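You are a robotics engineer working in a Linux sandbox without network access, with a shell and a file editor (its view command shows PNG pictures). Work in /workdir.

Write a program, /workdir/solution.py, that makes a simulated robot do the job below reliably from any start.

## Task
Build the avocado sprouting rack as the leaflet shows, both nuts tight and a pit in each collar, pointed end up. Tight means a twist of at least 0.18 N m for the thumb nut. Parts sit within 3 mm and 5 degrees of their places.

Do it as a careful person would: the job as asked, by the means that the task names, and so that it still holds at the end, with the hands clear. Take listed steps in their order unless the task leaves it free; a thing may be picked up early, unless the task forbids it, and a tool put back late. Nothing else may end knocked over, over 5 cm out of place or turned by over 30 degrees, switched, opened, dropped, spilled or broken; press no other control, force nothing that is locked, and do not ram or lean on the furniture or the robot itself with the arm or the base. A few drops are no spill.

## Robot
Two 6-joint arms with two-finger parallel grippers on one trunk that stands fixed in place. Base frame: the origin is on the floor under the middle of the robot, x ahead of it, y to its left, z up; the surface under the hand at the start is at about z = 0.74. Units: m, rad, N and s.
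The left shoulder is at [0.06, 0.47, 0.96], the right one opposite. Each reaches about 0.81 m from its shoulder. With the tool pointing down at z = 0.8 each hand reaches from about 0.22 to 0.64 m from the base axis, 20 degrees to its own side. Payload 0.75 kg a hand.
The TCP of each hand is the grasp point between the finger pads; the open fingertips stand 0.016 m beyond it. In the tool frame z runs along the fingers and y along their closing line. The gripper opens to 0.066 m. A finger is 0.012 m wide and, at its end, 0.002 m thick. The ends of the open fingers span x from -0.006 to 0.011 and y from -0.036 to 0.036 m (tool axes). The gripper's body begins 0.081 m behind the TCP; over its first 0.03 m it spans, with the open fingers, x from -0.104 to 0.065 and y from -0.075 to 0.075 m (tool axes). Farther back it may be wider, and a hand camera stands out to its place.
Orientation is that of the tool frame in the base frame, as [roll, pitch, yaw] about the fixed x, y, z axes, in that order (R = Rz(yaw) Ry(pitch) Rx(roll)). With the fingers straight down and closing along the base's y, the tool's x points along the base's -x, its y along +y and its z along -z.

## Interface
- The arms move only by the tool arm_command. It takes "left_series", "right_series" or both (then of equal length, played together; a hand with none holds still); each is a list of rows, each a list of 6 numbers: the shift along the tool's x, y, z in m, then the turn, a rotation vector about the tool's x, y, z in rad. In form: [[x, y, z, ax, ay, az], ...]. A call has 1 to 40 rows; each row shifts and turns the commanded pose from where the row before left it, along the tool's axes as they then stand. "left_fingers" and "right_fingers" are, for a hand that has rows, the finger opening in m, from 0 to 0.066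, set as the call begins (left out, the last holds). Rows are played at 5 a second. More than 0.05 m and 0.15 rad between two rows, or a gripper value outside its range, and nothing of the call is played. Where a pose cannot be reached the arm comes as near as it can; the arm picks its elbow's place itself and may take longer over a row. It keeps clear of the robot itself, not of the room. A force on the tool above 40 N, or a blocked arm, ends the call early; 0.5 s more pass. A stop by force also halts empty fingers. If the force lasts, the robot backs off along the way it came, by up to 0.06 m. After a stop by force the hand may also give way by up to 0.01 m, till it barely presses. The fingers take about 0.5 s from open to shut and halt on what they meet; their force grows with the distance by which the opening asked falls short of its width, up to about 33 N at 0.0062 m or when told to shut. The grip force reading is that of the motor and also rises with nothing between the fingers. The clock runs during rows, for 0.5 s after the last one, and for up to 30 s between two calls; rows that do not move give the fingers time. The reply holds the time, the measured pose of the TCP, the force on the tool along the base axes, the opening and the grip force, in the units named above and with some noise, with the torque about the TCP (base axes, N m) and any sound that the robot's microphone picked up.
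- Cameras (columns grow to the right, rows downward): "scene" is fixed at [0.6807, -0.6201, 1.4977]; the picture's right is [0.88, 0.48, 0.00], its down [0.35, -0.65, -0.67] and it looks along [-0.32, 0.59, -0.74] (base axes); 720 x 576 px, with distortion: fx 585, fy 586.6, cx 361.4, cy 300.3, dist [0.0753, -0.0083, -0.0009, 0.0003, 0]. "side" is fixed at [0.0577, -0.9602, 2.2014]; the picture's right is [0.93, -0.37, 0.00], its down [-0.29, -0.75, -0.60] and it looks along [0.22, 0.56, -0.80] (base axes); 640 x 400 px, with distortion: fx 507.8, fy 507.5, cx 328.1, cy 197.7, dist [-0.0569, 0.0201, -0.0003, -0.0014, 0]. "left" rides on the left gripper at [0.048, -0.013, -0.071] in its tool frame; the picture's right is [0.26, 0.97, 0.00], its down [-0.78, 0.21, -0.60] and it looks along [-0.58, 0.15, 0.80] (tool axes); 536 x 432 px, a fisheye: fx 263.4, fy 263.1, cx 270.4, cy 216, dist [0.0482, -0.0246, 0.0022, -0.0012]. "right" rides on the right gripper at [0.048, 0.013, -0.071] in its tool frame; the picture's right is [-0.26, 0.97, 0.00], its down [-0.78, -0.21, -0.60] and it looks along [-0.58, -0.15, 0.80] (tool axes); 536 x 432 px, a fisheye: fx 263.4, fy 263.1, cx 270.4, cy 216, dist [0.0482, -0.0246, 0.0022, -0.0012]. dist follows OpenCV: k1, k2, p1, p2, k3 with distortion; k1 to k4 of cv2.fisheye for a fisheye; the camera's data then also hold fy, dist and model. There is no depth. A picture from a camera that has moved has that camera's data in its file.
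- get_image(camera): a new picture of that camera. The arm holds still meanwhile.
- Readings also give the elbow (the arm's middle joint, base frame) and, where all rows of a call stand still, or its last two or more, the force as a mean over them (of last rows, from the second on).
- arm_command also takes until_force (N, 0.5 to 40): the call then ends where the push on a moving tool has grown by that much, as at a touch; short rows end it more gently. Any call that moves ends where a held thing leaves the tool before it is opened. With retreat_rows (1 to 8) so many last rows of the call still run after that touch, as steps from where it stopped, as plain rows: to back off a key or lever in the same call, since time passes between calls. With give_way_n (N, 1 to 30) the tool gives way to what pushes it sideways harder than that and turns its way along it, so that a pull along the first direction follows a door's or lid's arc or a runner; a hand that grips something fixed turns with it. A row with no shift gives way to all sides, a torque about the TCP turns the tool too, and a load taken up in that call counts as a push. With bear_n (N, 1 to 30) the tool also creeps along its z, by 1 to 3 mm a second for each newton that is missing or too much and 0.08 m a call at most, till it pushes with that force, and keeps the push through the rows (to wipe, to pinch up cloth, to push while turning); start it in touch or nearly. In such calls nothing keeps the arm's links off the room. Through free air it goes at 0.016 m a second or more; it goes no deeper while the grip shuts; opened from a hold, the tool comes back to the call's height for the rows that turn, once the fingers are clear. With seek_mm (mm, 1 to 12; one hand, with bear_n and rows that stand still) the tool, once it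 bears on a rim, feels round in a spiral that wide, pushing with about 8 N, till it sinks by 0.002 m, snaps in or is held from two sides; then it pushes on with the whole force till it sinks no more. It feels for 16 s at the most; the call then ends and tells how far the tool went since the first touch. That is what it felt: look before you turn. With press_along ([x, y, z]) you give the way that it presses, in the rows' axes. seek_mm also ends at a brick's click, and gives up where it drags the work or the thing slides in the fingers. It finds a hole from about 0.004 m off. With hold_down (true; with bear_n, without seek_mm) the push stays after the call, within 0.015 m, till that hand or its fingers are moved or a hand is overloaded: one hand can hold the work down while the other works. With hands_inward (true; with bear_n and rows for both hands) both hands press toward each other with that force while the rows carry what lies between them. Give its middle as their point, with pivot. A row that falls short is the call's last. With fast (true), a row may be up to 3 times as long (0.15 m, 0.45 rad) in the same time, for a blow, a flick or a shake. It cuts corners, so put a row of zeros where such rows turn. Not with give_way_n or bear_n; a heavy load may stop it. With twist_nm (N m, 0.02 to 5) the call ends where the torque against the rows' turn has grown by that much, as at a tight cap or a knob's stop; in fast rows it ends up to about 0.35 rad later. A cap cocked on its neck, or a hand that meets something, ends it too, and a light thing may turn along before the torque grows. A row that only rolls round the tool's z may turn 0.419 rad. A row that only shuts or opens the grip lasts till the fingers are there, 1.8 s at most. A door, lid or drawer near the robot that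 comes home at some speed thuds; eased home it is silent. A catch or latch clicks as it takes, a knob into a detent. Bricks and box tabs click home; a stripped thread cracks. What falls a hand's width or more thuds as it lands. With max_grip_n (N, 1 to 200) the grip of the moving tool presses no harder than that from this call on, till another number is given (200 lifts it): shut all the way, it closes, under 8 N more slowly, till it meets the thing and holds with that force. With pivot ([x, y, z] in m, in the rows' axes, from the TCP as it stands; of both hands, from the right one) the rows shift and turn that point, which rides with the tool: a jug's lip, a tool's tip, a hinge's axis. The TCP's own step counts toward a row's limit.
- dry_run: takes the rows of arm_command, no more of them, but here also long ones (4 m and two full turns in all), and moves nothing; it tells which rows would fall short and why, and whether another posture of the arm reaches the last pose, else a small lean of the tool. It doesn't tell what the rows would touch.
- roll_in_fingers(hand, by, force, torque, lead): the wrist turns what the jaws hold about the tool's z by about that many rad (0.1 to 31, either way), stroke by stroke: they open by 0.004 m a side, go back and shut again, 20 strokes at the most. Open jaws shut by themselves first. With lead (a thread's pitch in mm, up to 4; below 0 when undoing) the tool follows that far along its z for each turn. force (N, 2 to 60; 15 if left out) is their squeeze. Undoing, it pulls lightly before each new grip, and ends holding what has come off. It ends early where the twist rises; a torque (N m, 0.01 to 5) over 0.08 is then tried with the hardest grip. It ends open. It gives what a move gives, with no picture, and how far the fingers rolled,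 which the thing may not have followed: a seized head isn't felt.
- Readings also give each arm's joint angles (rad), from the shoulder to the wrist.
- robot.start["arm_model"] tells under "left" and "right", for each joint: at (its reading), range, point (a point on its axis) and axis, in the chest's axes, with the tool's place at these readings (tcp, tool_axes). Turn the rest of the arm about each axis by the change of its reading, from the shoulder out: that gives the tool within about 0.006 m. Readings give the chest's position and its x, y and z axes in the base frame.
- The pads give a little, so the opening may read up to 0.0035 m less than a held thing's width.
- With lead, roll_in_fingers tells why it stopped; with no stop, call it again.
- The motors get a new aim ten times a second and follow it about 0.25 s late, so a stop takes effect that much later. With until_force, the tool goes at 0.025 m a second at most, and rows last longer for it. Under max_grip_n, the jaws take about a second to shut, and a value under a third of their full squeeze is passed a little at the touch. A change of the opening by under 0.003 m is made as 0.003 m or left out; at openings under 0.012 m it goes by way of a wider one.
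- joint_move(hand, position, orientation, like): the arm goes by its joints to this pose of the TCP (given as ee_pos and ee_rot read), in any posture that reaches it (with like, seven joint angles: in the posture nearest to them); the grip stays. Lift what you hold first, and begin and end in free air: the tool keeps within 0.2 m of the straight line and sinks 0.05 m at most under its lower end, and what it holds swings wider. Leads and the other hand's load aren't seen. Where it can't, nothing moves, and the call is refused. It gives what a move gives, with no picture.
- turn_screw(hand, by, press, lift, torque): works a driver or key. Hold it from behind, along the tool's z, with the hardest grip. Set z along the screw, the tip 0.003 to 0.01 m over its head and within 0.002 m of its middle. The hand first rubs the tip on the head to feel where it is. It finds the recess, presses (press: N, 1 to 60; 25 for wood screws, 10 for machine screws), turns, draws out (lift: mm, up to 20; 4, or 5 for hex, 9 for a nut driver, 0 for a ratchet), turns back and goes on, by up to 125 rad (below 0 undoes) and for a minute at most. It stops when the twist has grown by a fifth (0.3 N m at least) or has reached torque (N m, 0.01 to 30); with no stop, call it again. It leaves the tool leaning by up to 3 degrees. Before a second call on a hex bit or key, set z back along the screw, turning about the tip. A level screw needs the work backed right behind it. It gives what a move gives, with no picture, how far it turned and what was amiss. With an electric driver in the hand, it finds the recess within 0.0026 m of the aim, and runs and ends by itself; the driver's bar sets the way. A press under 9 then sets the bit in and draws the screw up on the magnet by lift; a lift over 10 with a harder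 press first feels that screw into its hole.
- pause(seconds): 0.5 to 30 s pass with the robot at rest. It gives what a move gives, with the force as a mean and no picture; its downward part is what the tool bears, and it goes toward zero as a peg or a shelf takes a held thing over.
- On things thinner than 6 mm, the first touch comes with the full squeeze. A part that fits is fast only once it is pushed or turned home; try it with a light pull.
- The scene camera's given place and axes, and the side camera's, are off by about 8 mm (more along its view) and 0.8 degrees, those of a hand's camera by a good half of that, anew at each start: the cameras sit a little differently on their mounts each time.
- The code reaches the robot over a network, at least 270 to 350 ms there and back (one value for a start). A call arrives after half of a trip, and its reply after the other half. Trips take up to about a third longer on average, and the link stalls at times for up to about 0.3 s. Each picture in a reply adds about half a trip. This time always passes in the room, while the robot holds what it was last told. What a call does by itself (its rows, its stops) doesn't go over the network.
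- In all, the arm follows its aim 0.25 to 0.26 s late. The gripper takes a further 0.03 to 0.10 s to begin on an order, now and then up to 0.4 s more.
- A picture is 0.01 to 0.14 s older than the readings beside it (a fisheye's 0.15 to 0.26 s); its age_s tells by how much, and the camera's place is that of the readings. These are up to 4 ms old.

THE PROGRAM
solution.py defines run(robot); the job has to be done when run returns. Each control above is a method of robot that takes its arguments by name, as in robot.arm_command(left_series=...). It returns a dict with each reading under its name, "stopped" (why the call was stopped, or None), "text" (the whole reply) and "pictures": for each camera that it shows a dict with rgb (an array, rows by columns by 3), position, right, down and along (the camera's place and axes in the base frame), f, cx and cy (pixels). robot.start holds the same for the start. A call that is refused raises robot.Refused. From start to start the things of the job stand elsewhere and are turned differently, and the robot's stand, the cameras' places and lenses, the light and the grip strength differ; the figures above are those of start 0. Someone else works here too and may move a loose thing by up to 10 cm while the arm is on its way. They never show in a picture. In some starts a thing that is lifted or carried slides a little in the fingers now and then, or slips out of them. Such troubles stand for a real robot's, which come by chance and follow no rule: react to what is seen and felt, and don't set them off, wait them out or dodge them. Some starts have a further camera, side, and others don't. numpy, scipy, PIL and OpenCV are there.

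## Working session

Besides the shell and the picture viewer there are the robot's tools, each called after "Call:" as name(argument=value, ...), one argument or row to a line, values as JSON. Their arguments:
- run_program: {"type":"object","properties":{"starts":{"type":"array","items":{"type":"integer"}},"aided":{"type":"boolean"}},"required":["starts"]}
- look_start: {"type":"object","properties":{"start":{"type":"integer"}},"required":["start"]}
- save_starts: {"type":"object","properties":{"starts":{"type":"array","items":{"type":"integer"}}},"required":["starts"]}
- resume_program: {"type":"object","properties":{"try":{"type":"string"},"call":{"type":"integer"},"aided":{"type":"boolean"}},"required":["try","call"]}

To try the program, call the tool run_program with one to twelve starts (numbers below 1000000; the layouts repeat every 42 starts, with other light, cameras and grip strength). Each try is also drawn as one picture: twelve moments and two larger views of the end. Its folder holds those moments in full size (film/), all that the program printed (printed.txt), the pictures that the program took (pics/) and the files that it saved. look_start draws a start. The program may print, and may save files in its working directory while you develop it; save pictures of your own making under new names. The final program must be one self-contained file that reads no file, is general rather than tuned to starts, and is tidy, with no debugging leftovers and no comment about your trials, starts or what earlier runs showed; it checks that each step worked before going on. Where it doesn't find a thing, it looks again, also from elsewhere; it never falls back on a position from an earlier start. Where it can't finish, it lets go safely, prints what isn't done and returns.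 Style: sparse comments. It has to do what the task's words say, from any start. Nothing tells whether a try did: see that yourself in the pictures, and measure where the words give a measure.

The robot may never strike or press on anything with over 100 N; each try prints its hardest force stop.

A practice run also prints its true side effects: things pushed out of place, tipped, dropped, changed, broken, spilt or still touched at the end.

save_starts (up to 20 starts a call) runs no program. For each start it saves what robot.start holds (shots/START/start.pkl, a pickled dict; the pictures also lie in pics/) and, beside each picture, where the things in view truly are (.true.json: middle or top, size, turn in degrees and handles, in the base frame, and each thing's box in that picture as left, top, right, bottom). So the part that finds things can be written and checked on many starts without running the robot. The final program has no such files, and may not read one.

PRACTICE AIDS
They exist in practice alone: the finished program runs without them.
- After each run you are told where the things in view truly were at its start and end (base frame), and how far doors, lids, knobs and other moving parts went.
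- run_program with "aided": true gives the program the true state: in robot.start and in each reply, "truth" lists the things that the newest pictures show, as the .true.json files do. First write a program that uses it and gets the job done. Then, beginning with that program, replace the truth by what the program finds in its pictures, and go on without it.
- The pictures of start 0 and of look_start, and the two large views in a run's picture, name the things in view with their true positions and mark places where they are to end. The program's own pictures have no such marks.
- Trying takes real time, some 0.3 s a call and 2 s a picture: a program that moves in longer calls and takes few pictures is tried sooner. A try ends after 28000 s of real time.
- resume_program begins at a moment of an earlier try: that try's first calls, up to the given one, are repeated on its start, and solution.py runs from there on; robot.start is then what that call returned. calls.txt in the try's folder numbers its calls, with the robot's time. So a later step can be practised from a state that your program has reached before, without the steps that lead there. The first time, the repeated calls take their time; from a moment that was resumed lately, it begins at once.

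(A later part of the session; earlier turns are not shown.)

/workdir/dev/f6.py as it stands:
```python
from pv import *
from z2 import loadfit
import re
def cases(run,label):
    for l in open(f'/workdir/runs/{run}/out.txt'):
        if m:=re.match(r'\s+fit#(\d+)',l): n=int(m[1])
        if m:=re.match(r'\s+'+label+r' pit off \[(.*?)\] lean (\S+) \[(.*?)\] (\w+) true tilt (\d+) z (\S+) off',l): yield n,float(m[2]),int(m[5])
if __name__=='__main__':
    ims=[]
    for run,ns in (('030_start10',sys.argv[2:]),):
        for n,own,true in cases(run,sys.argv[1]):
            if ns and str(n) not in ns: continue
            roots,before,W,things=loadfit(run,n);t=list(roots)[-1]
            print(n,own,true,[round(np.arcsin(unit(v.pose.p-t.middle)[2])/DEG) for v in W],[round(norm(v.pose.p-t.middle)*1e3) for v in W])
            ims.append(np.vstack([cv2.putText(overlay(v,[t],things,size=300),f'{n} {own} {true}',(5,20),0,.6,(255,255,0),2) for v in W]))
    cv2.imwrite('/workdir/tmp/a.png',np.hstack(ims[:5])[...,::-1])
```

```bash
cd /workdir; cat src/g_fit.py src/h_find.py | head -300; cat dev/brief.sh dev/pitstat3.py dev/fake.py
```

```text
# ---------------------------------------------------------------- fitting shapes to pictures

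DICE = np.random.default_rng(0).normal(size=(1500, 6)) * np.linspace(0, 1.3, 1500)[:, None]


def spread(shift, angle, frame=np.eye(3), lever=np.zeros(3)):
    """Square root of a pose's covariance, from spreads in mm and degrees along a frame's axes and about a pivot."""
    root = np.kron(np.eye(2), frame) * np.r_[np.ones(3) * shift * MM, np.ones(3) * angle * DEG]
    root[:3] += np.cross(root[3:], lever, axis=0)
    return root


class Thing:
    """A shape at a pose, with the number of edge points that its last fit saw, the share it met, and its colour's."""

    DETAIL = 130

    def __init__(self, kind, shape, pose):
        self.kind, self.shape, self.pose = kind, shape, pose
        self.support = self.seen = self.tint = 0.0
        self.seat = None

    @property
    def middle(self):
        return self.pose @ self.shape.box.mean(0)

    @property
    def hull(self):
        return self.pose @ self.shape.hull

    @property
    def merit(self):
        return self.support + 0.3 * min(self.tint, 0.6)

    @property
    def present(self):
        return self.seen >= 25 and self.support > 0.35 and self.merit > 0.5

    @property
    def gone(self):
        return self.seen >= 80 and self.merit < 0.42

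    def distance(self, points):
        return self.shape.distance(self.pose.inv @ points)

    def hides(self, points, eye):
        return self.shape.hides(self.pose.inv @ points, self.pose.inv @ eye)

    def outline(self, view, others=(), most=260):
        """Points and tangents, in its own frame, of the edges that a view should show."""
        shape, eye = self.shape, self.pose.inv @ view.pose.p
        at = shape.outline(eye)
        at = at[view.shows(view.project(self.pose @ shape.points[at]))]
        rays = eye - shape.points[at]
        pixels = view.focal[0] * shape.lengths[at] * norm(np.cross(shape.tangents[at], rays)) / norm(rays) ** 2
        at = at[np.diff(np.cumsum(pixels) // max(2.5, pixels.sum() / most), prepend=0) > 0]
        for thing in [self, view.blocked] + [t for t in others if t is not self]:
            at = at[~thing.hides(self.pose @ shape.points[at], view.pose.p)]
        return shape.points[at], shape.tangents[at]

    def edges(self, view, outline, reach):
        return Edges(view, self.pose @ outline[0], outline[1] @ self.pose.R.T, reach)

    def outlines(self, views, others):
        found = [(view, self.outline(view, others)) for view in views]
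        return [(view, outline) for view, outline in found if len(outline[0]) >= 6]


class Sketch(Thing):
    """The edges that one view should show of several things, to be fitted as a whole about a pivot."""

    DETAIL = 300

    def __init__(self, things, pivot, view, others):
        super().__init__("sketch", None, Pose(pivot))
        lines = [(thing.pose, *thing.outline(view, others)) for thing in things]
        self.points = np.vstack([pose @ points - pivot for pose, points, _ in lines])
        self.tangents = np.vstack([tangents @ pose.R.T for pose, _, tangents in lines])

    def outline(self, view, others=()):
        return self.points, self.tangents


def search(thing, views, root, others=()):
    """Moves a thing to where its edges best meet those in the pictures, trying poses all over the given spread."""
    start = thing.pose
    for scale in (1, 0.5, 0.22, 0.1):
        trials = scale * DICE @ root.T
        score = -0.5 * (np.linalg.solve(root, (trials + thing.pose.minus(start)).T) ** 2).sum(0)
        for view, outline in thing.outlines(views, others):
            outline = [o[::1 + len(o) // thing.DETAIL] for o in outline]
            shifts = thing.edges(view, outline, 1).by_pose(thing.pose.p) @ trials.T
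            size = np.percentile(abs(shifts[:, -100:]), 70)
            reach = int(min(3 * size + 3, 60))
            contrast = thing.edges(view, outline, reach).contrast
            merit = cv2.GaussianBlur(contrast ** 2 / (contrast ** 2 + 0.12 ** 2), (0, 1), max(0.6, size / 7))
            merit = np.pad(merit - merit.mean(1, keepdims=True), ((0, 0), (1, 1)))
            at = np.clip(shifts + reach + 2.5, 0, 2 * reach + 4).astype(int)
            score += 0.7 * np.take_along_axis(merit, at, 1).sum(0)
        thing.pose = thing.pose.plus(trials[score.argmax()])


def refine(roots, views, others=()):
    """Fits things, each within its spread, to the edges; all views but the first may give way a little."""
    bodies = list(roots) + list(views)
    before = [b.pose for b in bodies]
    loose = [*roots.values(), spread(0.01, 0.01), *[spread(1.5, 0.25)] * (len(views) - 1)]
    prior = block_diag(*[np.linalg.inv(root @ root.T) for root in loose])
    for reach in (6, 4, 3, 3, 3):
        if reach != 4:
            outlines = {thing: thing.outlines(views, others) for thing in roots}
        normal, gradient = prior.copy(), prior @ np.concatenate([b.pose.minus(p) for b, p in zip(bodies, before)])
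        for i, thing in enumerate(roots):
            thing.support = thing.seen = 0
            for view, outline in outlines[thing]:
                edges = thing.edges(view, outline, reach)
                offset, strength = edges.nearest()
                J = np.hstack([edges.by_pose(thing.pose.p), -edges.by_pose(view.pose.p)])
                weight = 0.3 * strength / (0.4 ** 2 + (1.5 * offset / reach) ** 2) / (1 + (offset / reach) ** 2 * 4)
                at = np.r_[6 * i + np.arange(6), 6 * bodies.index(view) + np.arange(6)]
                normal[np.ix_(at, at)] += J.T * weight @ J
                gradient[at] -= J.T @ (weight * offset)
                thing.support += (strength * np.exp(-offset ** 2)).sum()
                thing.seen += len(offset)
            thing.support /= max(thing.seen, 1)
        for body, step in zip(bodies, np.linalg.solve(normal, -gradient).reshape(-1, 6)):
            body.pose = body.pose.plus(step)


# ---------------------------------------------------------------- finding things

# Each material's range of tones (log red/green, log blue/green, log green, all against the table's), and its blur.
TONES = {"table": ((0, 0, 0.1), (0.02, 0, -0.3), 0.04),
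         "base": ((0.12, -0.08, -0.6), (0.14, -0.1, -1.2), 0.05),
         "rail": ((0.36, -0.23, -0.6), (0.5, -0.39, -1.3), 0.045),
         "post": ((0.43, -0.56, -0.45), (0.51, -0.7, -0.85), 0.045),
         "nut": ((0.38, -0.9, 0), (0.5, -1.5, -0.8), 0.16),
         "vase": ((-0.3, -0.3, -0.9), (0.08, -0.5, -0.7), 0.17),
         "pit": ((0.52, -0.47, -0.6), (0.59, -0.63, -1.1), 0.045),
         "red": ((0.8, -0.2, -0.7), (1.5, -0.55, -1.5), 0.15),
         "blue": ((0, 0.27, -0.5), (-0.45, 0.58, -1.15), 0.11),
         "yellow": ((0.33, -0.9, 0), (0.4, -2.2, -0.4), 0.14),
         "white": ((0.13, -0.1, 0.3), (0.17, -0.15, 0.1), 0.045)}
COLLARS = ("yellow", "blue", "white", "red")
SHAPES = {"base": BASE, "rail": RAIL, "post": POST, "nut": NUT, "vase": VASE, "pit": PIT, **dict.fromkeys(COLLARS, COLLAR)}
BENCH = np.array([[0.2, -0.62], [0.76, 0.54]])
CELL = 2.5 * MM


def name(kind):
    return f"{kind} collar" if kind in COLLARS else kind


def grid(low, high, z, cell=CELL):
    x, y = np.meshgrid(np.arange(low[0], high[0], cell), np.arange(low[1], high[1], cell), indexing="ij")
    return np.dstack([x, y, np.full_like(x, z)])


def table_colour(views):
    points = grid((0.38, -0.2), (0.62, 0.2), TABLE, 0.01).reshape(-1, 3)
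    colours = np.concatenate([v.colours(v.project(points))[v.shows(v.project(points))] for v in views])
    blue = colours[:, 2] - colours[:, 0] / 2
    return np.median(colours[blue > np.median(blue)], 0)


def likeness(kind, points, views, others=(), slack=1):
    """How much, from 0 to 1, the pictures show a material at each point."""
    a, b, blur = TONES[kind]
    scale = np.array([blur, blur, 0.25]) * slack
    flat = points.reshape(-1, 3)
    total, count = np.zeros(len(flat)), np.full(len(flat), 0.1)
    for view in views:
        offset = flat - view.pose.p
        at = np.flatnonzero((offset @ view.pose.R[:, 2] > 0.4 * norm(offset)) & (norm(offset) < 0.45))
        pixels = view.project(flat[at])
        shown = view.shows(pixels)
        for thing in others:
            shown[shown] = ~thing.hides(flat[at[shown]], view.pose.p)
        at = at[shown]
        light = np.log((view.colours(pixels[shown]) + 8) / (view.white + 8))
        tone, line = (light[:, [0, 2, 1]] - light[:, 1:2] * [1, 1, 0] - a) / scale, np.subtract(b, a) / scale
        miss = tone - np.clip(tone @ line / (line @ line), 0, 1)[:, None] * line
        weight = (0.25 / np.maximum(norm(offset[at]), 0.15)) ** 2
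        total[at] += weight * np.exp(-0.5 * (miss ** 2).sum(1))
        count[at] += weight
    return (total / count).reshape(points.shape[:-1])


def resting(shape, R, place):
    """The pose of a shape that is turned so and lies on a place."""
    middle = R @ shape.box.mean(0)
    return Pose(place - np.r_[middle[:2], (shape.points @ R[2]).min()], R)


def on_side(step):
    return [rot_z(a * DEG) @ rot_y(np.pi / 2) for a in range(0, 360, step)]


def stances(shape, fallen):
    """The ways a shape can rest, each in all its turns."""
    if shape in (BASE, RAIL):
        return [[rot_z(a * DEG) for a in range(-180, 0, 4)]]
    ways = [[rot_z(a * DEG) for a in range(0, 90 if shape is POST else 1, 15)], on_side(15), [rot_y(np.pi)]]
    return ways[:1 if not fallen else 2 if shape in (POST, PIT) else 3]


def candidates(kind, turns, height, maps):
    """Yields the poses at which a thing's colour fills its shape and ends there, the best first."""
    shape, scores = SHAPES[kind], []
    poses = [resting(shape, R, UP * height) for R in turns]
    for pose in poses:
        corners = pose @ shape.hull
        size, radius = np.ptp(corners[:, 2]), (abs(corners[:, :2]).max(0) // CELL + 6) * CELL
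        score, levels = 1, (0.8,) if size < 0.03 else (0.3, 0.7) if size < 0.1 else (0.08, 0.5, 0.92)
        for z in (round(height + share * size, 3) for share in levels):
            distance = shape.distance(pose.inv @ grid(-radius, radius + CELL / 2, z), holes=shape is not VASE)
            inside, around = distance < 0, (distance > 3 * MM) & (distance < 12 * MM)
            match = cv2.filter2D(maps(z), -1, inside / inside.sum() - around / around.sum(), borderType=cv2.BORDER_CONSTANT)
            score = score * np.maximum(match, 0) ** (1 / len(levels))
        scores.append(score)
    best, which, places = np.max(scores, 0), np.argmax(scores, 0), grid(*BENCH, 0)
    while best.max() > 0.04:
        at = np.unravel_index(best.argmax(), best.shape)
        yield poses[which[at]].shifted(places[at])
        best[norm(places - places[at]) < max(0.018, shape.box[1, 1])] = 0


def nearest(views, point, count=8):
    """Copies of the closest views that show a point."""
    showing = [view for view in views if view.shows(view.project(point))]
    return [copy.copy(view) for view in sorted(showing, key=lambda view: norm(view.pose.p - point))[:count]]


def tint(thing, views, others):
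    """How much the pictures show a thing's colour where it is thought to be."""
    shares = likeness(thing.kind, thing.pose @ thing.shape.inside, views, [t for t in others if t is not thing], 2)
    return np.sort(shares)[len(shares) // 2:].mean()


def overlaps(thing, others):
    points = thing.pose @ thing.shape.inside
    return any((other.shape.distance(other.pose.inv @ points, holes=other.shape is not VASE) < 0).mean() > 0.35
               for other in others if other is not thing)


def verify(guess, tilt, views, others):
    """Fits of a guessed thing, also turned in the ways that its colour does not tell apart."""
    lying, fits = 0.5 < guess.pose.lean < 2.6, []
    for yaw in (0, 180) if lying else (0, 30, -30) if guess.shape is POST else (0,):
        thing = Thing(guess.kind, guess.shape, spun(guess.pose, yaw * DEG, guess.middle))
        close, lever = nearest(views, thing.middle), thing.pose.p - thing.middle
        if len(close) >= 3:
            angle = 8 if lying else tilt
            search(thing, close, spread([7, 7, 4], [angle, angle, 8], lever=lever), others)
            refine({thing: spread(3, [2 * angle, 2 * angle, 3], lever=lever)}, close, others)
            thing.tint = tint(thing, close, others)
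            fits.append(thing)
    return fits


def find(kind, count, heights, fallen, views, others):
    """Fits of things of a kind at the places, apart from the known ones, that look most like them."""
    maps = functools.cache(lambda z: likeness(kind, grid(*BENCH, z), views, slack=1 if kind == "vase" else 2))
    fits = []
    for turns, height in itertools.product(stances(SHAPES[kind], fallen), heights):
        guesses = (Thing(kind, SHAPES[kind], pose) for pose in candidates(kind, turns, height, maps))
        for guess in itertools.islice((guess for guess in guesses if not overlaps(guess, others)), count):
            fits += verify(guess, 0.5, views, others)
    return fits


#!/bin/bash
# brief.sh run [from] [to]
awk -v a=${2:-0} -v b=${3:-99999} '/--- checkpoint/{on=($3>=a && $3<b)} on' /workdir/runs/$1*/out.txt | grep -v "settled\|route\|align\|^  File\|^    [~^]\|shut" | cut -c1-${W:-190}
import re,glob,sys,collections,numpy as np
def rows(run):
  R=[]
  for f in sorted(glob.glob(f'/workdir/runs/{run}_*/out.txt')):
    r=None;F=None
    for l in open(f):
        if l.startswith('FACTORS'): F=tuple(map(float,l.split()[1:]))
        if l.startswith('pick pit'): w=l.split();r=dict(run=f.split('/')[-2][9:],F=F,hand=w[3][0],tilt=int(w[7]),lean=int(w[11]));R.append(r)
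        if not r: continue
        if m:=re.match(r'\s+fit#(\d+)',l): n=int(m[1])
        if 'deliver pit' in l: r['to']='seat' if l.rstrip().endswith('seat') else 'spot'
        if 'shut' in l: r['shut']=float(l.split()[1])*1e3
        if m:=re.match(r'\s+(down|pressed|relaxed) \[(.*?)\] \[(.*?)\]',l): r[m[1]]=np.array(m[2].split(),float);r[m[1]+'R']=np.array(m[3].split(),float)
        if m:=re.match(r'\s+(hover|near|before|placed|inspected) pit off \[(.*?)\] lean (\S+) \[(.*?)\] (\w+) true tilt (\d+)',l):
            if m[1] not in r: r[m[1]]=int(m[6]);r[m[1]+'E']=float(m[3]);r[m[1]+'D']=np.array(m[4].split(),float);r[m[1]+'O']=np.array(m[2].split(),float);r[m[1]+'N']=n
        if l.startswith('TROUBLE'): r['trouble']=l[8:50].strip()
  return R
if __name__=='__main__':
    R=[r for r in rows(sys.argv[1]) if 'inspected' in r and 'before' in r];print(len(R))
    def st(name,S):
        if S: print(f'{name:22s} n={len(S):3d}',' '.join(f"{k} {np.median([r[k] for r in S]):.0f}/{np.mean([min(r[k],12) for r in S]):.1f}" for k in ('hover','near','before','inspected')),f"ok {np.mean([r['inspected']<=3 for r in S]):.2f} bad {np.mean([r['inspected']>=10 for r in S]):.2f}")
    for nm,G in (('tilt<=10',[r for r in R if r['tilt']<=10]),('tilt>=15',[r for r in R if r['tilt']>10])):
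        st(nm,G)
        for i,k in enumerate(('height','grip','press','wriggle')):
            for v in sorted({r['F'][i] for r in G}): st(f'  {k}={v}',[r for r in G if r['F'][i]==v])
        st('  fresh',[r for r in G if r['lean']==0]);st('  lean1-5',[r for r in G if 0<r['lean']<=5]);st('  lean>5',[r for r in G if r['lean']>5])
    e=np.array([(r['inspected'],r['inspectedE'],r['placed'],r['placedE']) for r in R])
    for lo,hi in ((0,2),(3,4),(5,6),(7,11),(12,90)):
        a=e[(e[:,0]>=lo)&(e[:,0]<=hi)];print(lo,hi,len(a),f'inspect {(a[:,1]-a[:,0]).mean():.1f}+-{(a[:,1]-a[:,0]).std():.1f} min {a[:,1].min()} placed {(a[:,3]-a[:,2]).mean():.1f}+-{(a[:,3]-a[:,2]).std():.1f}')
"""kinematic dry run of the whole job on truth layouts"""
from offl import *
import sol,json
from colstat import SH
KIND={'slate':'base','walnut':'rail','rack':'post','glass':'vase','avocado':'pit'}
class Fake:
    Refused=Exception
    def __init__(s,start): s.start=start;s.last=dict(start);s.n=0;s.rows=0;s.pose={h:tool_reading(start,h) for h in SIDE}
    def arm_command(s,**k):
        s.n+=1;r=s.last=dict(s.last)
        for h in SIDE:
            if h+'_series' not in k: continue
            a=s.job.arms[h];s.rows+=len(k[h+'_series']);q=a.order+a.sag(a.order)-np.clip(a.lead,-FRICTION,FRICTION)*0;T=forward(h,q)
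            if (abs(q[[0,3,5]])>3).any() or q[1]>1.215 or q[2]<.3 or not .08<q[4]<2.15: say('LIMIT',q)
            r[h+'_ee_pos']=T.p;r[h+'_ee_rot']=Rotation.from_matrix(T.R).as_euler('xyz');g=SIDE[h];r[h+'_joint angles']=[g*q[0],q[1],0,q[2],g*q[3],q[4],g*q[5]]
            if h+'_fingers' in k: r[h+'_grip_width']=k[h+'_fingers'] or s.job.width
        r['stopped']=None;r['left_torque']=r['right_torque']=[0,0,0]
        if 'twist_nm' in k:
            s.tw=getattr(s,'tw',0)+1
            if s.tw%3!=1: r['stopped']='torque grew'
        return r
class Dry(Job):
    def look(s,arm): v=View.__new__(View);v.q=arm.q;v.pose=arm.errors.camera(arm.q);return v
    def grip(s,arm,thing,hold,force): s.width=span(thing.shape,hold);Job.grip(s,arm,thing,hold,force)
    def recover(s,t): raise SystemError
def setup(n,mod=None):
    rng=np.random.default_rng(n);jit=n>=20;n%=20
    st=pickle.load(open(f'/workdir/shots/{n}/start.pkl','rb'));R=Fake(st);J=R.job=Dry(R);S=J.scene
    for t in json.load(open(f'/workdir/shots/{n}/pics/000_scene.true.json'))['things']+sum((json.load(open(f'/workdir/shots/{n}/pics/000_{c}.true.json'))['things'] for c in SIDE),[]):
        k=t['name'].split()[0];k=KIND.get(k,k)
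        if k in SH and all(norm(u.pose.p[:2]-t['centre'][:2])>.01 for u in S.things): S.things.append(Thing(k,SH[k],upright([*t['centre'][:2],t['foot_top_z'][0]],t['yaw']*DEG)))
    for t in S.of('post'): S.things.append(Thing('nut',NUT,upright([*(t.pose@[0,-.07,0])[:2],.744])))
    if jit:
        b,r=S.of('base')[0],S.of('rail')[0];d=np.r_[rng.uniform(-.01,.02),rng.uniform(-.02,.02),0]
        for k in range(99):
            B=Pose(b.pose.p+d,rot_z(rng.uniform(-102,-80)*DEG));Rr=Pose(r.pose.p+d+np.r_[rng.uniform(-.015,.015),rng.uniform(-.02,.02),0],rot_z(rng.uniform(-108,-75)*DEG))
            if BASE.distance(B.inv@(Rr@RAIL.hull)).min()>.02: b.pose,r.pose=B,Rr;break
        for t in S.things:
            if t not in (b,r): t.pose=t.pose.shifted(d*[.5,1,1])
    a,b=(p.pose for p in S.of('post'));S.things.append(Thing('holder',HOLDER,upright((a.p+b.p)/2,np.arctan2(*(b.p-a.p)[1::-1]))))
    base=S.of('base')[0].pose;G=grid(*BENCH,TABLE);edge=min(base.p[0]-.15,.32)
    S.bare=np.maximum(np.minimum(G[...,0]-edge,.17-abs(G[...,1]-base.p[1])),0)
    b=S.of('base')[0];S.things.remove(b);S.base.pose=S.home=b.pose;S.things.append(S.base)
    def locate(t,roots,v,sup=()):
        for u in (t,*sup): u.__dict__.update(seen=100,support=1)
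        if t.shape is NUT and t.seat: t.pose=t.seat.pose
        return True
    S.locate=locate;S.lost=[];S.review=lambda *a:None
    if mod: mod(S,rng)
    for a in J.arms.values(): a.move(tool_pose([*a.pose.p[:2],1.02],0));J.park(a)
    return J,R
def one(n,mod=None):
    sol.FRICTION[:]=1e-6
    J,R=setup(n,mod);sol.DEV.out=open(f'/workdir/tmp/dry{n}.txt','w');t=time.time();miss={k:n-len(J.scene.of(k)) for k,n in PARTS.items() if n!=len(J.scene.of(k))}
    try: J.build();res='ok'
    except SystemError as e: res='FAIL'
    L=open(f'/workdir/tmp/dry{n}.txt').read().split('\n')
    return f'{n} {miss or ""} {res} {time.time()-t:.0f}s calls {R.n} rows {R.rows} minslack {min(int(l.split()[5]) for l in L if "route" in l)} '+' '.join('{}{}:{}/{}'.format(w[1][:2],w[3][0].upper(),w[7],w[5]) for w in (l.split() for l in L if l.startswith('pick')))+' '+' | '.join(l.replace('tighten by ','') for l in L if l.startswith(('tighten','TROUBLE','LIMIT')))
if __name__=='__main__':
    from multiprocessing import Pool
    for r in Pool(2).imap(one,list(map(int,sys.argv[1:])) or range(20)): print(r,flush=True)
```

```bash
cd /workdir; grep -n -E "pit|TROUBLE|FACTORS|down|pressed|relaxed|EXTRA" runs/031_start4/out.txt | grep -v "fit#" | cut -c1-190 | sed -n 1,140p
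```

```text
600:TROUBLE the left arm stopped in row 22 (left hand): the held thing left the tool; the commanded pose is now the measured one
642:TROUBLE the left arm stopped in row 7 (left hand): the held thing left the tool; the commanded pose is now the measured one
792:FACTORS 22.0 200 7 0
793:pick pit by left cost 4.0 tilt 25 heading 31 lean 0
800:  deliver pit by left to [488.   1. 863.] cost 2.4 seat
807:  hover pit off [-1.5  0.8 35.9] lean 0.2 [-0.2 -0.1] ASKEW true tilt 1 z 0.925 off [1. 1.] its tilt 0
812:  near pit off [ 0.1 -0.4  6.3] lean 0.2 [0.1 0.2] ASKEW true tilt 1 z 0.895 off [ 0. -1.] its tilt 0
814:    down [ 0.4 -0.9  2. ] [-0.  -0.2 -0.1] [1.9, -1.5, 0.9] 0.0337
815:    pressed [-0.1  0.5 -0.5] [0.2 0.1 0. ] [-1.3, 2.3, 5.2] 0.0337
816:    relaxed [ 0.4  0.3 -0.5] [0.2 0.  0. ] [1.4, -0.2, 0.6] 0.0337
817:  before pit off [-0.4  0.4 -0.5] lean 0.2 [0.2 0.1] holds true tilt 1 z 0.889 off [1. 0.] its tilt 0
821:  placed pit off [-0.5 -0.5  0.3] lean 0.9 [0.1 0.9] holds true tilt 1 z 0.889 off [0. 0.] its tilt 0
830:  inspected pit off [-0.3  0.2 -0.1] lean 3.7 [-2.1  3.1] holds true tilt 1 z 0.889 off [0. 0.] its tilt 0
831:FACTORS 19.5 200 7 1
832:pick pit by right cost 12.0 tilt 25 heading 40 lean 4
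839:  deliver pit by right to [395.   3. 737.] cost 10.7 spot lean 0
846:  placed pit off [-2.3  2.1  2.6] lean 0.1 [-0.1 -0. ] holds true tilt 0 z 0.762
848:FACTORS 22.0 15 3 1
849:pick pit by right cost 4.0 tilt 25 heading 40 lean 0
855:  deliver pit by right to [487.   0. 863.] cost 3.3 seat
862:  hover pit off [-1.3  2.  35.8] lean 0.5 [ 0.5 -0.2] ASKEW true tilt 1 z 0.925 off [2. 1.] its tilt 0
867:  near pit off [0.8 1.  6.2] lean 0.2 [-0.1 -0.1] ASKEW true tilt 1 z 0.895 off [ 1. -1.] its tilt 0
869:    down [0.3 0.5 1.1] [-0.1  0.   0.2] [2.4, 3.9, 0.7] 0.0344
870:    pressed [-0.6 -0.4  0.8] [-0.5 -0.1  0.7] [1.9, 0.5, 3.0] 0.0344
871:    relaxed [-0.6 -0.7  0.8] [-0.5  0.   0.7] [1.8, 2.2, 1.1] 0.0344
872:  before pit off [ 0.8 -0.6  0.9] lean 0.5 [-0.5 -0. ] holds true tilt 3 z 0.889 off [-1. -1.] its tilt 0
876:  placed pit off [ 0.8 -0.7  0.3] lean 2.2 [ 1.2 -1.8] holds true tilt 4 z 0.889 off [0. 0.] its tilt 0
885:  inspected pit off [ 0.2 -0.2 -0.3] lean 2.0 [ 1.9 -0.7] holds true tilt 4 z 0.889 off [0. 0.] its tilt 0
887:FACTORS 22.0 15 7 0
888:pick pit by left cost 5.9 tilt 35 heading -60 lean 0
895:  deliver pit by left to [480. -64. 864.] cost 4.1 seat
901:  hover pit off [ 0.7 -0.5 35.8] lean 0.3 [-0.3  0.2] ASKEW true tilt 1 z 0.924 off [ 0. -1.] its tilt 0
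906:  near pit off [2.5 2.  8.3] lean 0.2 [-0.   0.2] ASKEW true tilt 1 z 0.898 off [ 2. -2.] its tilt 0
908:    down [-0.6  0.9 -0.5] [-0.1  0.2  0.1] [-0.5, 1.9, 4.2] 0.0344
909:    pressed [-0.5  0.7 -0.7] [-0.6  0.5  0.2] [3.6, -4.4, 9.4] 0.0344
910:    relaxed [-0.5  0.7 -0.7] [-0.7  0.5  0.2] [0.9, 0.1, 2.6] 0.0344
911:  before pit off [-0.7 -0.5 -0.7] lean 0.9 [-0.7  0.5] holds true tilt 1 z 0.889 off [0. 0.] its tilt 0
915:  placed pit off [-0.6 -0.2  0.1] lean 4.7 [4.3 1.7] holds true tilt 0 z 0.889 off [0. 0.] its tilt 0
924:  inspected pit off [-0.1  0.2  0.2] lean 0.2 [-0.2  0.2] holds true tilt 0 z 0.889 off [0. 0.] its tilt 0
926:FACTORS 19.5 15 3 1
927:pick pit by left cost 4.9 tilt 10 heading 30 lean 0
933:  deliver pit by left to [493.  67. 863.] cost 3.2 seat
944:  hover pit off [-0.1  1.3 38.7] lean 0.6 [-0.4 -0.4] ASKEW true tilt 1 z 0.927 off [2. 0.] its tilt 0
949:  near pit off [ 0.9 -0.3  5.2] lean 0.0 [-0. -0.] holds true tilt 0 z 0.893 off [ 1. -1.] its tilt 0
951:    down [ 1.7 -0.1  1.9] [-0.1 -0.3  0.2] [1.4, -1.5, 2.7] 0.0348
952:    pressed [0.9 0.5 0.5] [0.2 0.  0.6] [-3.0, 1.3, 3.5] 0.0348
953:    relaxed [0.9 1.5 2.5] [ 0.6 -0.   0.4] [-3.4, 2.6, -0.5] 0.0348
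954:  before pit off [-1.6  0.8  2.5] lean 0.6 [0.6 0. ] holds true tilt 1 z 0.891 off [1. 1.] its tilt 0
958:  placed pit off [ 1.4 -0.9 -0.1] lean 12.7 [12.5 -1.6] holds true tilt 13 z 0.888 off [-1. -2.] its tilt 0
967:  review pit off [-0.1 -0.5  0.1] lean 4.9 [1.3 4.8] holds true tilt 0 z 0.889 off [0. 0.] its tilt 0
971:  inspected pit off [ 1.9 -0.9 -0.1] lean 14.4 [12.1 -7.5] holds true tilt 13 z 0.888 off [-1. -2.] its tilt 0
972:FACTORS 19.5 200 7 0
973:TROUBLE no hand can bring a pit to its place
996:  review pit off [ 0.2 -0.5  0. ] lean 2.2 [2.1 0.5] holds true tilt 4 z 0.889 off [0. 0.] its tilt 0
1002:  review pit off [-0.2  0.   0.3] lean 0.5 [0.5 0.3] holds true tilt 0 z 0.889 off [0. 0.] its tilt 0
1017:  inspected pit off [ 1.7 -0.7 -0.3] lean 12.7 [10.9 -6.4] holds true tilt 13 z 0.888 off [-1. -2.] its tilt 0
1018:FACTORS 22.0 200 3 0
1019:pick pit by left cost 8.9 tilt 25 heading -111 lean 13
1025:  deliver pit by left to [492.  67. 864.] cost 2.3 seat
1033:  hover pit off [ 1.  -0.1 31.9] lean 0.3 [0.1 0.3] ASKEW true tilt 2 z 0.92 off [ 0. -1.] its tilt 0
1038:  near pit off [0.6 0.8 8.9] lean 0.1 [0.1 0. ] ASKEW true tilt 2 z 0.898 off [ 1. -1.] its tilt 0
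1040:    down [ 0.2 -0.4  2.4] [-0.2 -0.2  0.2] [-0.2, -0.5, -0.4] 0.0333
1041:    pressed [-1.3 -0.5  0.9] [-0.3  0.4  0.3] [-0.3, 0.1, 0.7] 0.0333
1042:    relaxed [-0.7 -0.8  1. ] [-0.3  0.2  0.2] [1.4, -1.0, 0.2] 0.0333
1043:  before pit off [ 0.9 -0.7  1. ] lean 0.4 [-0.4  0.1] holds true tilt 1 z 0.89 off [-1. -1.] its tilt 0
1047:  placed pit off [-0.8  0.2  0.1] lean 7.5 [-5.2  5.4] holds true tilt 7 z 0.889 off [0. 1.] its tilt 0
1056:  inspected pit off [-0.6  0.5 -0.2] lean 7.0 [-5.3  4.5] holds true tilt 7 z 0.889 off [0. 1.] its tilt 0
1057:FACTORS 19.5 15 3 1
1058:pick pit by left cost 12.8 tilt 15 heading -154 lean 7
1064:  deliver pit by left to [490.  67. 864.] cost 2.0 seat
1067:TROUBLE the left arm stopped in row 3 (left hand): the held thing left the tool; the commanded pose is now the measured one
1068:   lost pit [489.  66. 865.] 0.81 77 0.72
1091:  review pit off [ 0.2 -0.2 -0.2] lean 1.2 [1.  0.6] holds true tilt 4 z 0.889 off [0. 0.] its tilt 0
1097:  review pit off [-0.1 -0.1 -0. ] lean 3.2 [1. 3.] holds true tilt 0 z 0.889 off [0. 0.] its tilt 0
1104:   found pit [492.  60. 867.] 30 0.74 0.76 [np.float64(0.92)]
1113:  inspected pit off [-3.  -1.9 -1.6] lean 30.0 [-24.3 -15.2] holds true tilt 32 z 0.888 off [-2.  4.] its tilt 0
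1114:FACTORS 22.0 15 3 1
1115:pick pit by left cost 8.4 tilt 10 heading 116 lean 30
1121:  deliver pit by left to [492.  66. 864.] cost 3.0 seat
1129:  hover pit off [ 2.1  3.2 38.4] lean 0.7 [-0.4 -0.6] ASKEW true tilt 2 z 0.927 off [ 4. -3.] its tilt 0
1134:  near pit off [ 0.7 -0.1  6.2] lean 0.2 [-0.2 -0. ] holds true tilt 3 z 0.894 off [ 1. -1.] its tilt 0
1136:    down [-0.6  0.6  1.3] [0.1 0.1 0.1] [1.9, -1.2, 1.8] 0.034
1137:    pressed [-1.1  1.8  0.5] [0.3 0.2 0.6] [-1.2, 1.3, 2.5] 0.034
1138:    relaxed [-0.5  2.2  0.7] [0.4 0.2 0.5] [2.8, -1.2, -0.6] 0.034
1139:  before pit off [-2.1 -0.7  0.7] lean 0.4 [0.3 0.2] holds true tilt 2 z 0.889 off [0. 0.] its tilt 0
1143:  placed pit off [-0.2 -0.1  0.5] lean 5.7 [3.6 4.4] holds true tilt 3 z 0.889 off [0. 0.] its tilt 0
1152:  inspected pit off [ 0.2  0.4 -0.1] lean 3.9 [1.7 3.5] holds true tilt 3 z 0.889 off [0. 0.] its tilt 0
1153:FACTORS 22.0 15 3 0
1154:pick pit by left cost 5.9 tilt 20 heading -35 lean 4
1160:  deliver pit by left to [492.  67. 864.] cost 2.5 seat
1171:  hover pit off [ 0.9  0.9 31.2] lean 0.2 [0.1 0.1] ASKEW true tilt 1 z 0.92 off [ 1. -2.] its tilt 0
1176:  near pit off [ 0.1 -0.3  2.1] lean 0.1 [-0.1  0. ] holds true tilt 2 z 0.891 off [ 0. -1.] its tilt 0
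1178:    down [ 1.8 -2.2  3.7] [-0.4 -0.4  0.2] [1.2, -2.0, 0.6] 0.0322
1179:    pressed [ 2.1 -1.8  3.3] [-0.3 -0.5  0.1] [0.0, -0.4, 2.1] 0.0322
1180:    relaxed [ 2.6 -2.5  3.2] [-0.6 -0.7  0.1] [2.4, -2.8, 0.5] 0.0322
1181:  before pit off [2.4 2.9 3.3] lean 0.9 [-0.5 -0.7] holds true tilt 3 z 0.892 off [ 2. -2.] its tilt 0
1187:  placed pit off [-1.4 -3.1 -0.8] lean 19.4 [-13.5 -13.4] holds true tilt 51 z 0.886 off [-3.  4.] its tilt 0
1198:  inspected pit off [-1.5 -1.6 -4.3] lean 40.2 [-22.7 -29.2] holds true tilt 51 z 0.886 off [-3.  4.] its tilt 0
1199:FACTORS 19.5 200 7 0
1200:TROUBLE no hand can bring a pit to its place
1223:  review pit off [ 0.3 -0.3 -0.4] lean 1.1 [1.1 0.1] holds true tilt 4 z 0.889 off [0. 0.] its tilt 0
1228:  review pit off [-0.1 -0.  -0. ] lean 2.8 [1.6 2.3] holds true tilt 0 z 0.889 off [0. 0.] its tilt 0
1246:  inspected pit off [-1.2 -1.7 -4.3] lean 36.1 [-13.7 -30.8] holds true tilt 51 z 0.886 off [-3.  4.] its tilt 0
1247:FACTORS 22.0 200 7 0
1248:TROUBLE no hand can bring a pit to its place
1272:  review pit off [ 0.3 -0.5  0. ] lean 2.2 [ 2.1 -0.5] holds true tilt 4 z 0.889 off [0. 0.] its tilt 0
1277:  review pit off [-0.2 -0.2 -0.2] lean 5.5 [2.3 4.9] holds true tilt 0 z 0.889 off [0. 0.] its tilt 0
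1295:  inspected pit off [-2.4 -0.4 -4.7] lean 40.2 [-29.4 -22.3] holds true tilt 51 z 0.886 off [-3.  4.] its tilt 0
1296:FACTORS 22.0 15 3 0
1297:TROUBLE no hand can bring a pit to its place
1320:  review pit off [ 0.3 -0.4 -0.1] lean 1.6 [ 1.5 -0.5] holds true tilt 4 z 0.889 off [0. 0.] its tilt 0
1326:  review pit off [-0.2 -0.1 -0. ] lean 3.2 [1.6 2.8] holds true tilt 0 z 0.889 off [0. 0.] its tilt 0
1342:  review pit off [ 0.1  0.1 -0.1] lean 2.4 [0.8 2.3] holds true tilt 0 z 0.889 off [0. 0.] its tilt 0
1348:  inspected pit off [-1.3 -2.  -4.4] lean 36.3 [-16.  -29.9] holds true tilt 51 z 0.886 off [-3.  4.] its tilt 0
1349:FACTORS 19.5 15 3 1
1350:TROUBLE no hand can bring a pit to its place
1373:  review pit off [ 0.3 -0.3 -0.4] lean 2.7 [ 2.7 -0.1] holds true tilt 4 z 0.889 off [0. 0.] its tilt 0
1378:  review pit off [ 0.1 -0.4  0.3] lean 1.4 [0.1 1.4] holds true tilt 0 z 0.889 off [0. 0.] its tilt 0
1394:  review pit off [-0.  -0.3  0.1] lean 0.6 [ 0.3 -0.6] holds true tilt 0 z 0.889 off [0. 0.] its tilt 0
1400:  inspected pit off [-1.7 -2.9 -3.8] lean 44.7 [-25.1 -31.5] holds true tilt 51 z 0.886 off [-3.  4.] its tilt 0
1401:FACTORS 19.5 15 7 1
1402:TROUBLE no hand can bring a pit to its place
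1426:  review pit off [ 0.3 -0.4 -0.1] lean 2.0 [ 1.8 -0.9] holds true tilt 4 z 0.889 off [0. 0.] its tilt 0
1431:  review pit off [-0.2 -0.2 -0.1] lean 4.9 [2.3 4.3] holds true tilt 0 z 0.889 off [0. 0.] its tilt 0
1449:  inspected pit off [-1.5 -1.9 -4.2] lean 37.8 [-11.1 -33.3] holds true tilt 51 z 0.886 off [-3.  4.] its tilt 0
1450:FACTORS 19.5 200 7 0
1451:TROUBLE no hand can bring a pit to its place
1474:  review pit off [ 0.3 -0.3 -0.1] lean 2.0 [ 1.9 -0.5] holds true tilt 4 z 0.889 off [0. 0.] its tilt 0
1480:  review pit off [-0.2 -0.1  0. ] lean 3.2 [1.4 2.9] holds true tilt 0 z 0.889 off [0. 0.] its tilt 0
1498:  inspected pit off [-2.2 -0.6 -4.8] lean 40.5 [-25.8 -26.8] holds true tilt 51 z 0.886 off [-3.  4.] its tilt 0
1499:FACTORS 22.0 200 7 1
1500:TROUBLE no hand can bring a pit to its place
1523:  review pit off [ 0.3 -0.2 -0.4] lean 2.6 [ 2.5 -0.5] holds true tilt 4 z 0.889 off [0. 0.] its tilt 0
1528:  review pit off [-0. -0. -0.] lean 2.6 [1.7 2. ] holds true tilt 0 z 0.889 off [0. 0.] its tilt 0
1544:  review pit off [-0.  -0.4  0. ] lean 1.6 [0.7 1.4] holds true tilt 0 z 0.889 off [0. 0.] its tilt 0
1550:  inspected pit off [-0.6 -2.4 -4. ] lean 38.8 [-12.  -33.8] holds true tilt 51 z 0.886 off [-3.  4.] its tilt 0
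1551:FACTORS 22.0 15 3 1
1552:TROUBLE no hand can bring a pit to its place
1576:  review pit off [ 0.3 -0.6 -0. ] lean 1.9 [ 1.9 -0.3] holds true tilt 4 z 0.889 off [0. 0.] its tilt 0
1581:  review pit off [-0.2 -0.   0.2] lean 1.4 [1.2 0.5] holds true tilt 0 z 0.889 off [0. 0.] its tilt 0
```

```bash
cd /workdir; cat src/f_shapez.py; cat dev/offl.py | head -30; cat dev/f10.py; grep -n "checkpoint\|^pick\|^tighten" runs/031_start1/out.txt | cut -c1-120 | head -70
```

```text
SLOTS = np.array([-99, -33, 33, 99])
SOCKETS = np.array([-152, 152])

# In mm, as the cameras see them: chamfers are left out.
BASE = Shape(Sweep([(164, 39), (168.2, 37.9), (171.3, 34.8), (172.4, 30.6)], [(0, 0), (0, 20.7)]),
             *(Sweep("round", [(23.5, 16), (23.5, 20.7)], x, hole=True) for x in SLOTS),
             *(Sweep("square", [(7.5, 5.5), (7.5, 20.7)], x, hole=True) for x in SOCKETS))
RAIL = Shape(Sweep([(118, 29.9), (140, 14.9), (166, 14.9), (170, 10.8)], [(0, 0.5), (0, 10.6)]),
             *(Sweep("round", [(23, 0.5), (23, 10.6)], x, hole=True) for x in SLOTS),
             *(Sweep("round", [(3.3, 0.5), (3.3, 10.6)], x, hole=True) for x in SOCKETS))
POST = Shape(Sweep("square", [(6.8, 0.3), (6.8, 15), (9.8, 15), (9.8, 74.3)]), Sweep("round", [(2.5, 74.3), (2.5, 96)]))
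LIMB = Shape(Sweep("round", [(40, 0), (40, 320)]), spacing=40 * MM)
HOLDER = Shape(Sweep([(60, 20), (60.1, 19.9)], [(0, -4), (0, 15)]))
NUT = Shape(Sweep("round", [(8.3, 0), (8.3, 7.2), (12.2, 7.2), (12.2, 19.7)]), Sweep("round", [(3.1, 0), (3.1, 19.7)], hole=True))
VASE = Shape(Sweep("round", [(21.9, 0), (21.9, 109.7)]), Sweep("round", [(19.8, 5), (19.8, 109.7)], hole=True))
COLLAR = Shape(Sweep("round", [(17.4, 0), (17.4, 8.2), (27.5, 8.2), (27.5, 19.6)]),
               Sweep("round", [(12.7, 0), (12.7, 10), (21.2, 19.6)], hole=True))
PIT = Shape(Sweep("round", [(7, 0), (12.4, 2.5), (15.5, 7), (17.1, 12), (17.5, 18), (16.6, 25), (13.6, 32), (9.2, 38.5),
                            (4.8, 42.5), (1, 44.5)]))


from sol import *
import pickle,time,sys
from util import mont,dots
np.set_printoptions(precision=2,suppress=True,linewidth=180)
def load(run):
    log=pickle.load(open(f'/workdir/runs/{run}/log.pkl','rb'))
    class R_: start=log[0][2]
    rig=Rig(R_);V=[]
    for n,k,r in log:
        if 'left_ee_pos' in r: rig.last=r
        if n=='get_image' and k['camera'] in SIDE: V.append(View(r['pictures'][k['camera']],rig.arms[k['camera']]))
    return rig,V,log[0][2].get('truth')
def crude_masks(V):
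    for h in SIDE:
        W=[v for v in V if v.hand==h and v.width>.064]
        m=(np.percentile([v.rgb.max(2) for v in W[:16]],85,axis=0)>60).astype(np.uint8)
        for v in W: v.free=cv2.erode(m,np.ones((5,5),np.uint8))
def calibrated(run):
    rig,V,truth=load(run)
    S=[v for h in SIDE for v in [v for v in V if v.hand==h and v.width>.064][:16]]
    c=Calibration(S,{h:a.errors for h,a in rig.arms.items()})
    for v in V:
        if v not in S: v.pose=rig.arms[v.hand].errors.camera(v.q);v.mask(rig.arms[v.hand].errors.mount)
    return rig,V,truth,c
def unview(d):
    v=View.__new__(View);v.__dict__.update(d);v.pose=Pose(*d['pose']);v.rgb=np.float32(v.rgb);v.blocked=Thing('hand',gripper(66),Pose([0,0,5]));return v
from f6 import *
import collections,glob,os
BALL=np.array([0,0,.0175])
def load(run):
    out=[];G=collections.defaultdict(list)
    for n,own,true in cases(run,'review'): G[n].append((own,true))
    for n,rows in G.items():
        if len(rows)!=4: continue
        roots,before,W,things=loadfit(run,n)
        pits=[t for t in things if t.kind=='pit'];cols=[t for t in things if t.shape is COLLAR]
        if len(pits)!=4: continue
        for t,(own,true) in zip(pits,rows):
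            c=min(cols,key=lambda c:norm(c.pose.p-t.pose.p));V=nearest(W,t.middle,4);V=[v for v in V if norm(v.pose.p-t.middle)<.35]
            if len(V)>=2: t.seat=None;yield t,c,V,things,true,n
def one(run):
    out=[]
    for t,c,V,things,true,n in load(run):
        if true>4: continue
        t.pose=Pose(c.pose@[0,0,.0085],c.pose.R);root=spread(.8,[2,2,.1],lever=-BALL);U=[copy.copy(v) for v in V]
        search(t,U,root,things);refine({c:standing(c),t:root},U,things)
        for v,o in t.outlines(U,things):
            e=t.edges(v,o,3);off,st=e.nearest()
            p=o[0];r=np.hypot(p[:,0],p[:,1]);rad=np.c_[p[:,:2]/r[:,None],0*r]
            sw=PIT.sweeps[0];k=np.clip(np.searchsorted(sw.z,p[:,2]+1e-6)-1,0,len(sw.z)-2);sl=(np.diff(sw.margin)/np.diff(sw.z))[k]
            nrm=unit(rad-sl[:,None]*UP)@t.pose.R.T;g=(e.slopes*nrm).sum(1)
            ok=(st>.6)&(abs(g)>.6*norm(e.slopes))&(abs(off)<2)
            out+=list(np.c_[p[:,2]/MM,off/g/MM,np.full(len(p),norm(v.pose.p-t.middle)),np.full(len(p),int(run[9:])),np.full(len(p),(c.pose.inv@t.pose.p)[2]/MM)][ok])
    return out
if __name__=='__main__':
    from multiprocessing import Pool
    A=np.array(sum(Pool(2).map(one,[os.path.basename(d) for d in sorted(glob.glob('/workdir/runs/030_*'))]),[]))
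    for z in range(8,46,2):
        a=A[(A[:,0]>=z)&(A[:,0]<z+2)]
        if len(a): print(z+1,len(a),f'{np.median(a[:,1]):.2f} sd {a[:,1].std():.2f}')
    for s in np.unique(A[:,3]): a=A[A[:,3]==s];print(s,f'{np.median(a[:,1]):.2f} {np.median(a[:,4]):.2f}')
1:--- checkpoint 0 t=0.0 real=0
36:--- checkpoint 68 t=156.4 real=354
37:pick post by right cost 2.8 tilt 25 heading -86 lean 0
81:--- checkpoint 127 t=284.1 real=478
82:pick post by right cost 0.0 tilt 0 heading 4 lean 0
112:--- checkpoint 162 t=355.0 real=544
113:pick rail by right cost 5.0 tilt 10 heading -1 lean 0
159:--- checkpoint 219 t=450.0 real=646
160:pick nut by right cost 1.6 tilt 25 heading 105 lean 2
189:--- checkpoint 253 t=519.3 real=715
190:tighten by left tilt 0 arc 260
258:--- checkpoint 319 t=696.4 real=921
259:pick nut by right cost 0.1 tilt 0 heading -1 lean 1
288:--- checkpoint 348 t=753.2 real=980
289:tighten by right tilt 0 arc 260
358:--- checkpoint 426 t=938.6 real=1205
359:pick vase by right cost 0.7 tilt 20 heading 33 lean 0
393:--- checkpoint 456 t=1000.7 real=1290
394:pick vase by right cost 0.2 tilt 10 heading 17 lean 0
432:--- checkpoint 486 t=1065.9 real=1369
433:pick vase by right cost 0.0 tilt 0 heading -1 lean 0
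479:--- checkpoint 531 t=1152.7 real=1483
480:pick vase by right cost 0.0 tilt 0 heading 3 lean 0
511:--- checkpoint 562 t=1220.1 real=1557
512:pick yellow by left cost 0.2 tilt 10 heading -45 lean 0
551:--- checkpoint 597 t=1285.4 real=1641
552:pick blue by left cost 1.2 tilt 25 heading -104 lean 1
581:--- checkpoint 627 t=1348.9 real=1717
582:pick white by left cost 3.0 tilt 35 heading 3 lean 1
610:--- checkpoint 655 t=1405.2 real=1782
611:pick red by left cost 4.2 tilt 0 heading -44 lean 1
626:--- checkpoint 675 t=1447.3 real=1816
627:pick red by right cost 0.2 tilt 10 heading 59 lean 0
657:--- checkpoint 706 t=1511.2 real=1898
659:pick pit by left cost 6.2 tilt 25 heading 29 lean 0
687:--- checkpoint 732 t=1573.1 real=1983
697:pick pit by right cost 8.4 tilt 10 heading 89 lean 7
727:--- checkpoint 774 t=1672.0 real=2090
736:--- checkpoint 780 t=1696.1 real=2105
738:pick pit by left cost 5.8 tilt 0 heading -29 lean 0
752:--- checkpoint 800 t=1737.7 real=2136
754:pick pit by right cost 3.5 tilt 0 heading 73 lean 0
784:--- checkpoint 834 t=1810.5 real=2219
793:--- checkpoint 840 t=1834.2 real=2234
795:pick pit by left cost 4.5 tilt 10 heading 29 lean 0
826:--- checkpoint 872 t=1902.8 real=2339
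839:--- checkpoint 879 t=1932.7 real=2359
841:pick pit by left cost 5.9 tilt 10 heading -29 lean 0
855:--- checkpoint 899 t=1972.7 real=2388
857:pick pit by right cost 3.5 tilt 0 heading 59 lean 0
886:--- checkpoint 933 t=2044.2 real=2466
899:--- checkpoint 939 t=2067.4 real=2480
903:pick pit by right cost 4.1 tilt 0 heading 148 lean 2
931:--- checkpoint 972 t=2131.0 real=2561
944:--- checkpoint 978 t=2155.5 real=2576
946:pick pit by right cost 7.1 tilt 0 heading 43 lean 1
973:--- checkpoint 1007 t=2208.7 real=2651
990:--- checkpoint 1013 t=2230.7 real=2667
992:pick pit by left cost 9.2 tilt 10 heading -32 lean 3
1023:--- checkpoint 1043 t=2293.5 real=2769
1037:pick pit by left cost 10.2 tilt 10 heading -46 lean 12
1065:--- checkpoint 1076 t=2374.2 real=2881
1078:--- checkpoint 1083 t=2403.7 real=2899
1080:pick pit by right cost 3.8 tilt 0 heading -46 lean 4
1108:--- checkpoint 1115 t=2465.6 real=2987
1121:--- checkpoint 1121 t=2488.4 real=3005
1135:pick pit by right cost 8.3 tilt 0 heading 74 lean 9
1163:--- checkpoint 1152 t=2568.6 real=3113
1177:pick pit by right cost 7.0 tilt 20 heading -91 lean 26
1208:--- checkpoint 1187 t=2660.1 real=3233
```

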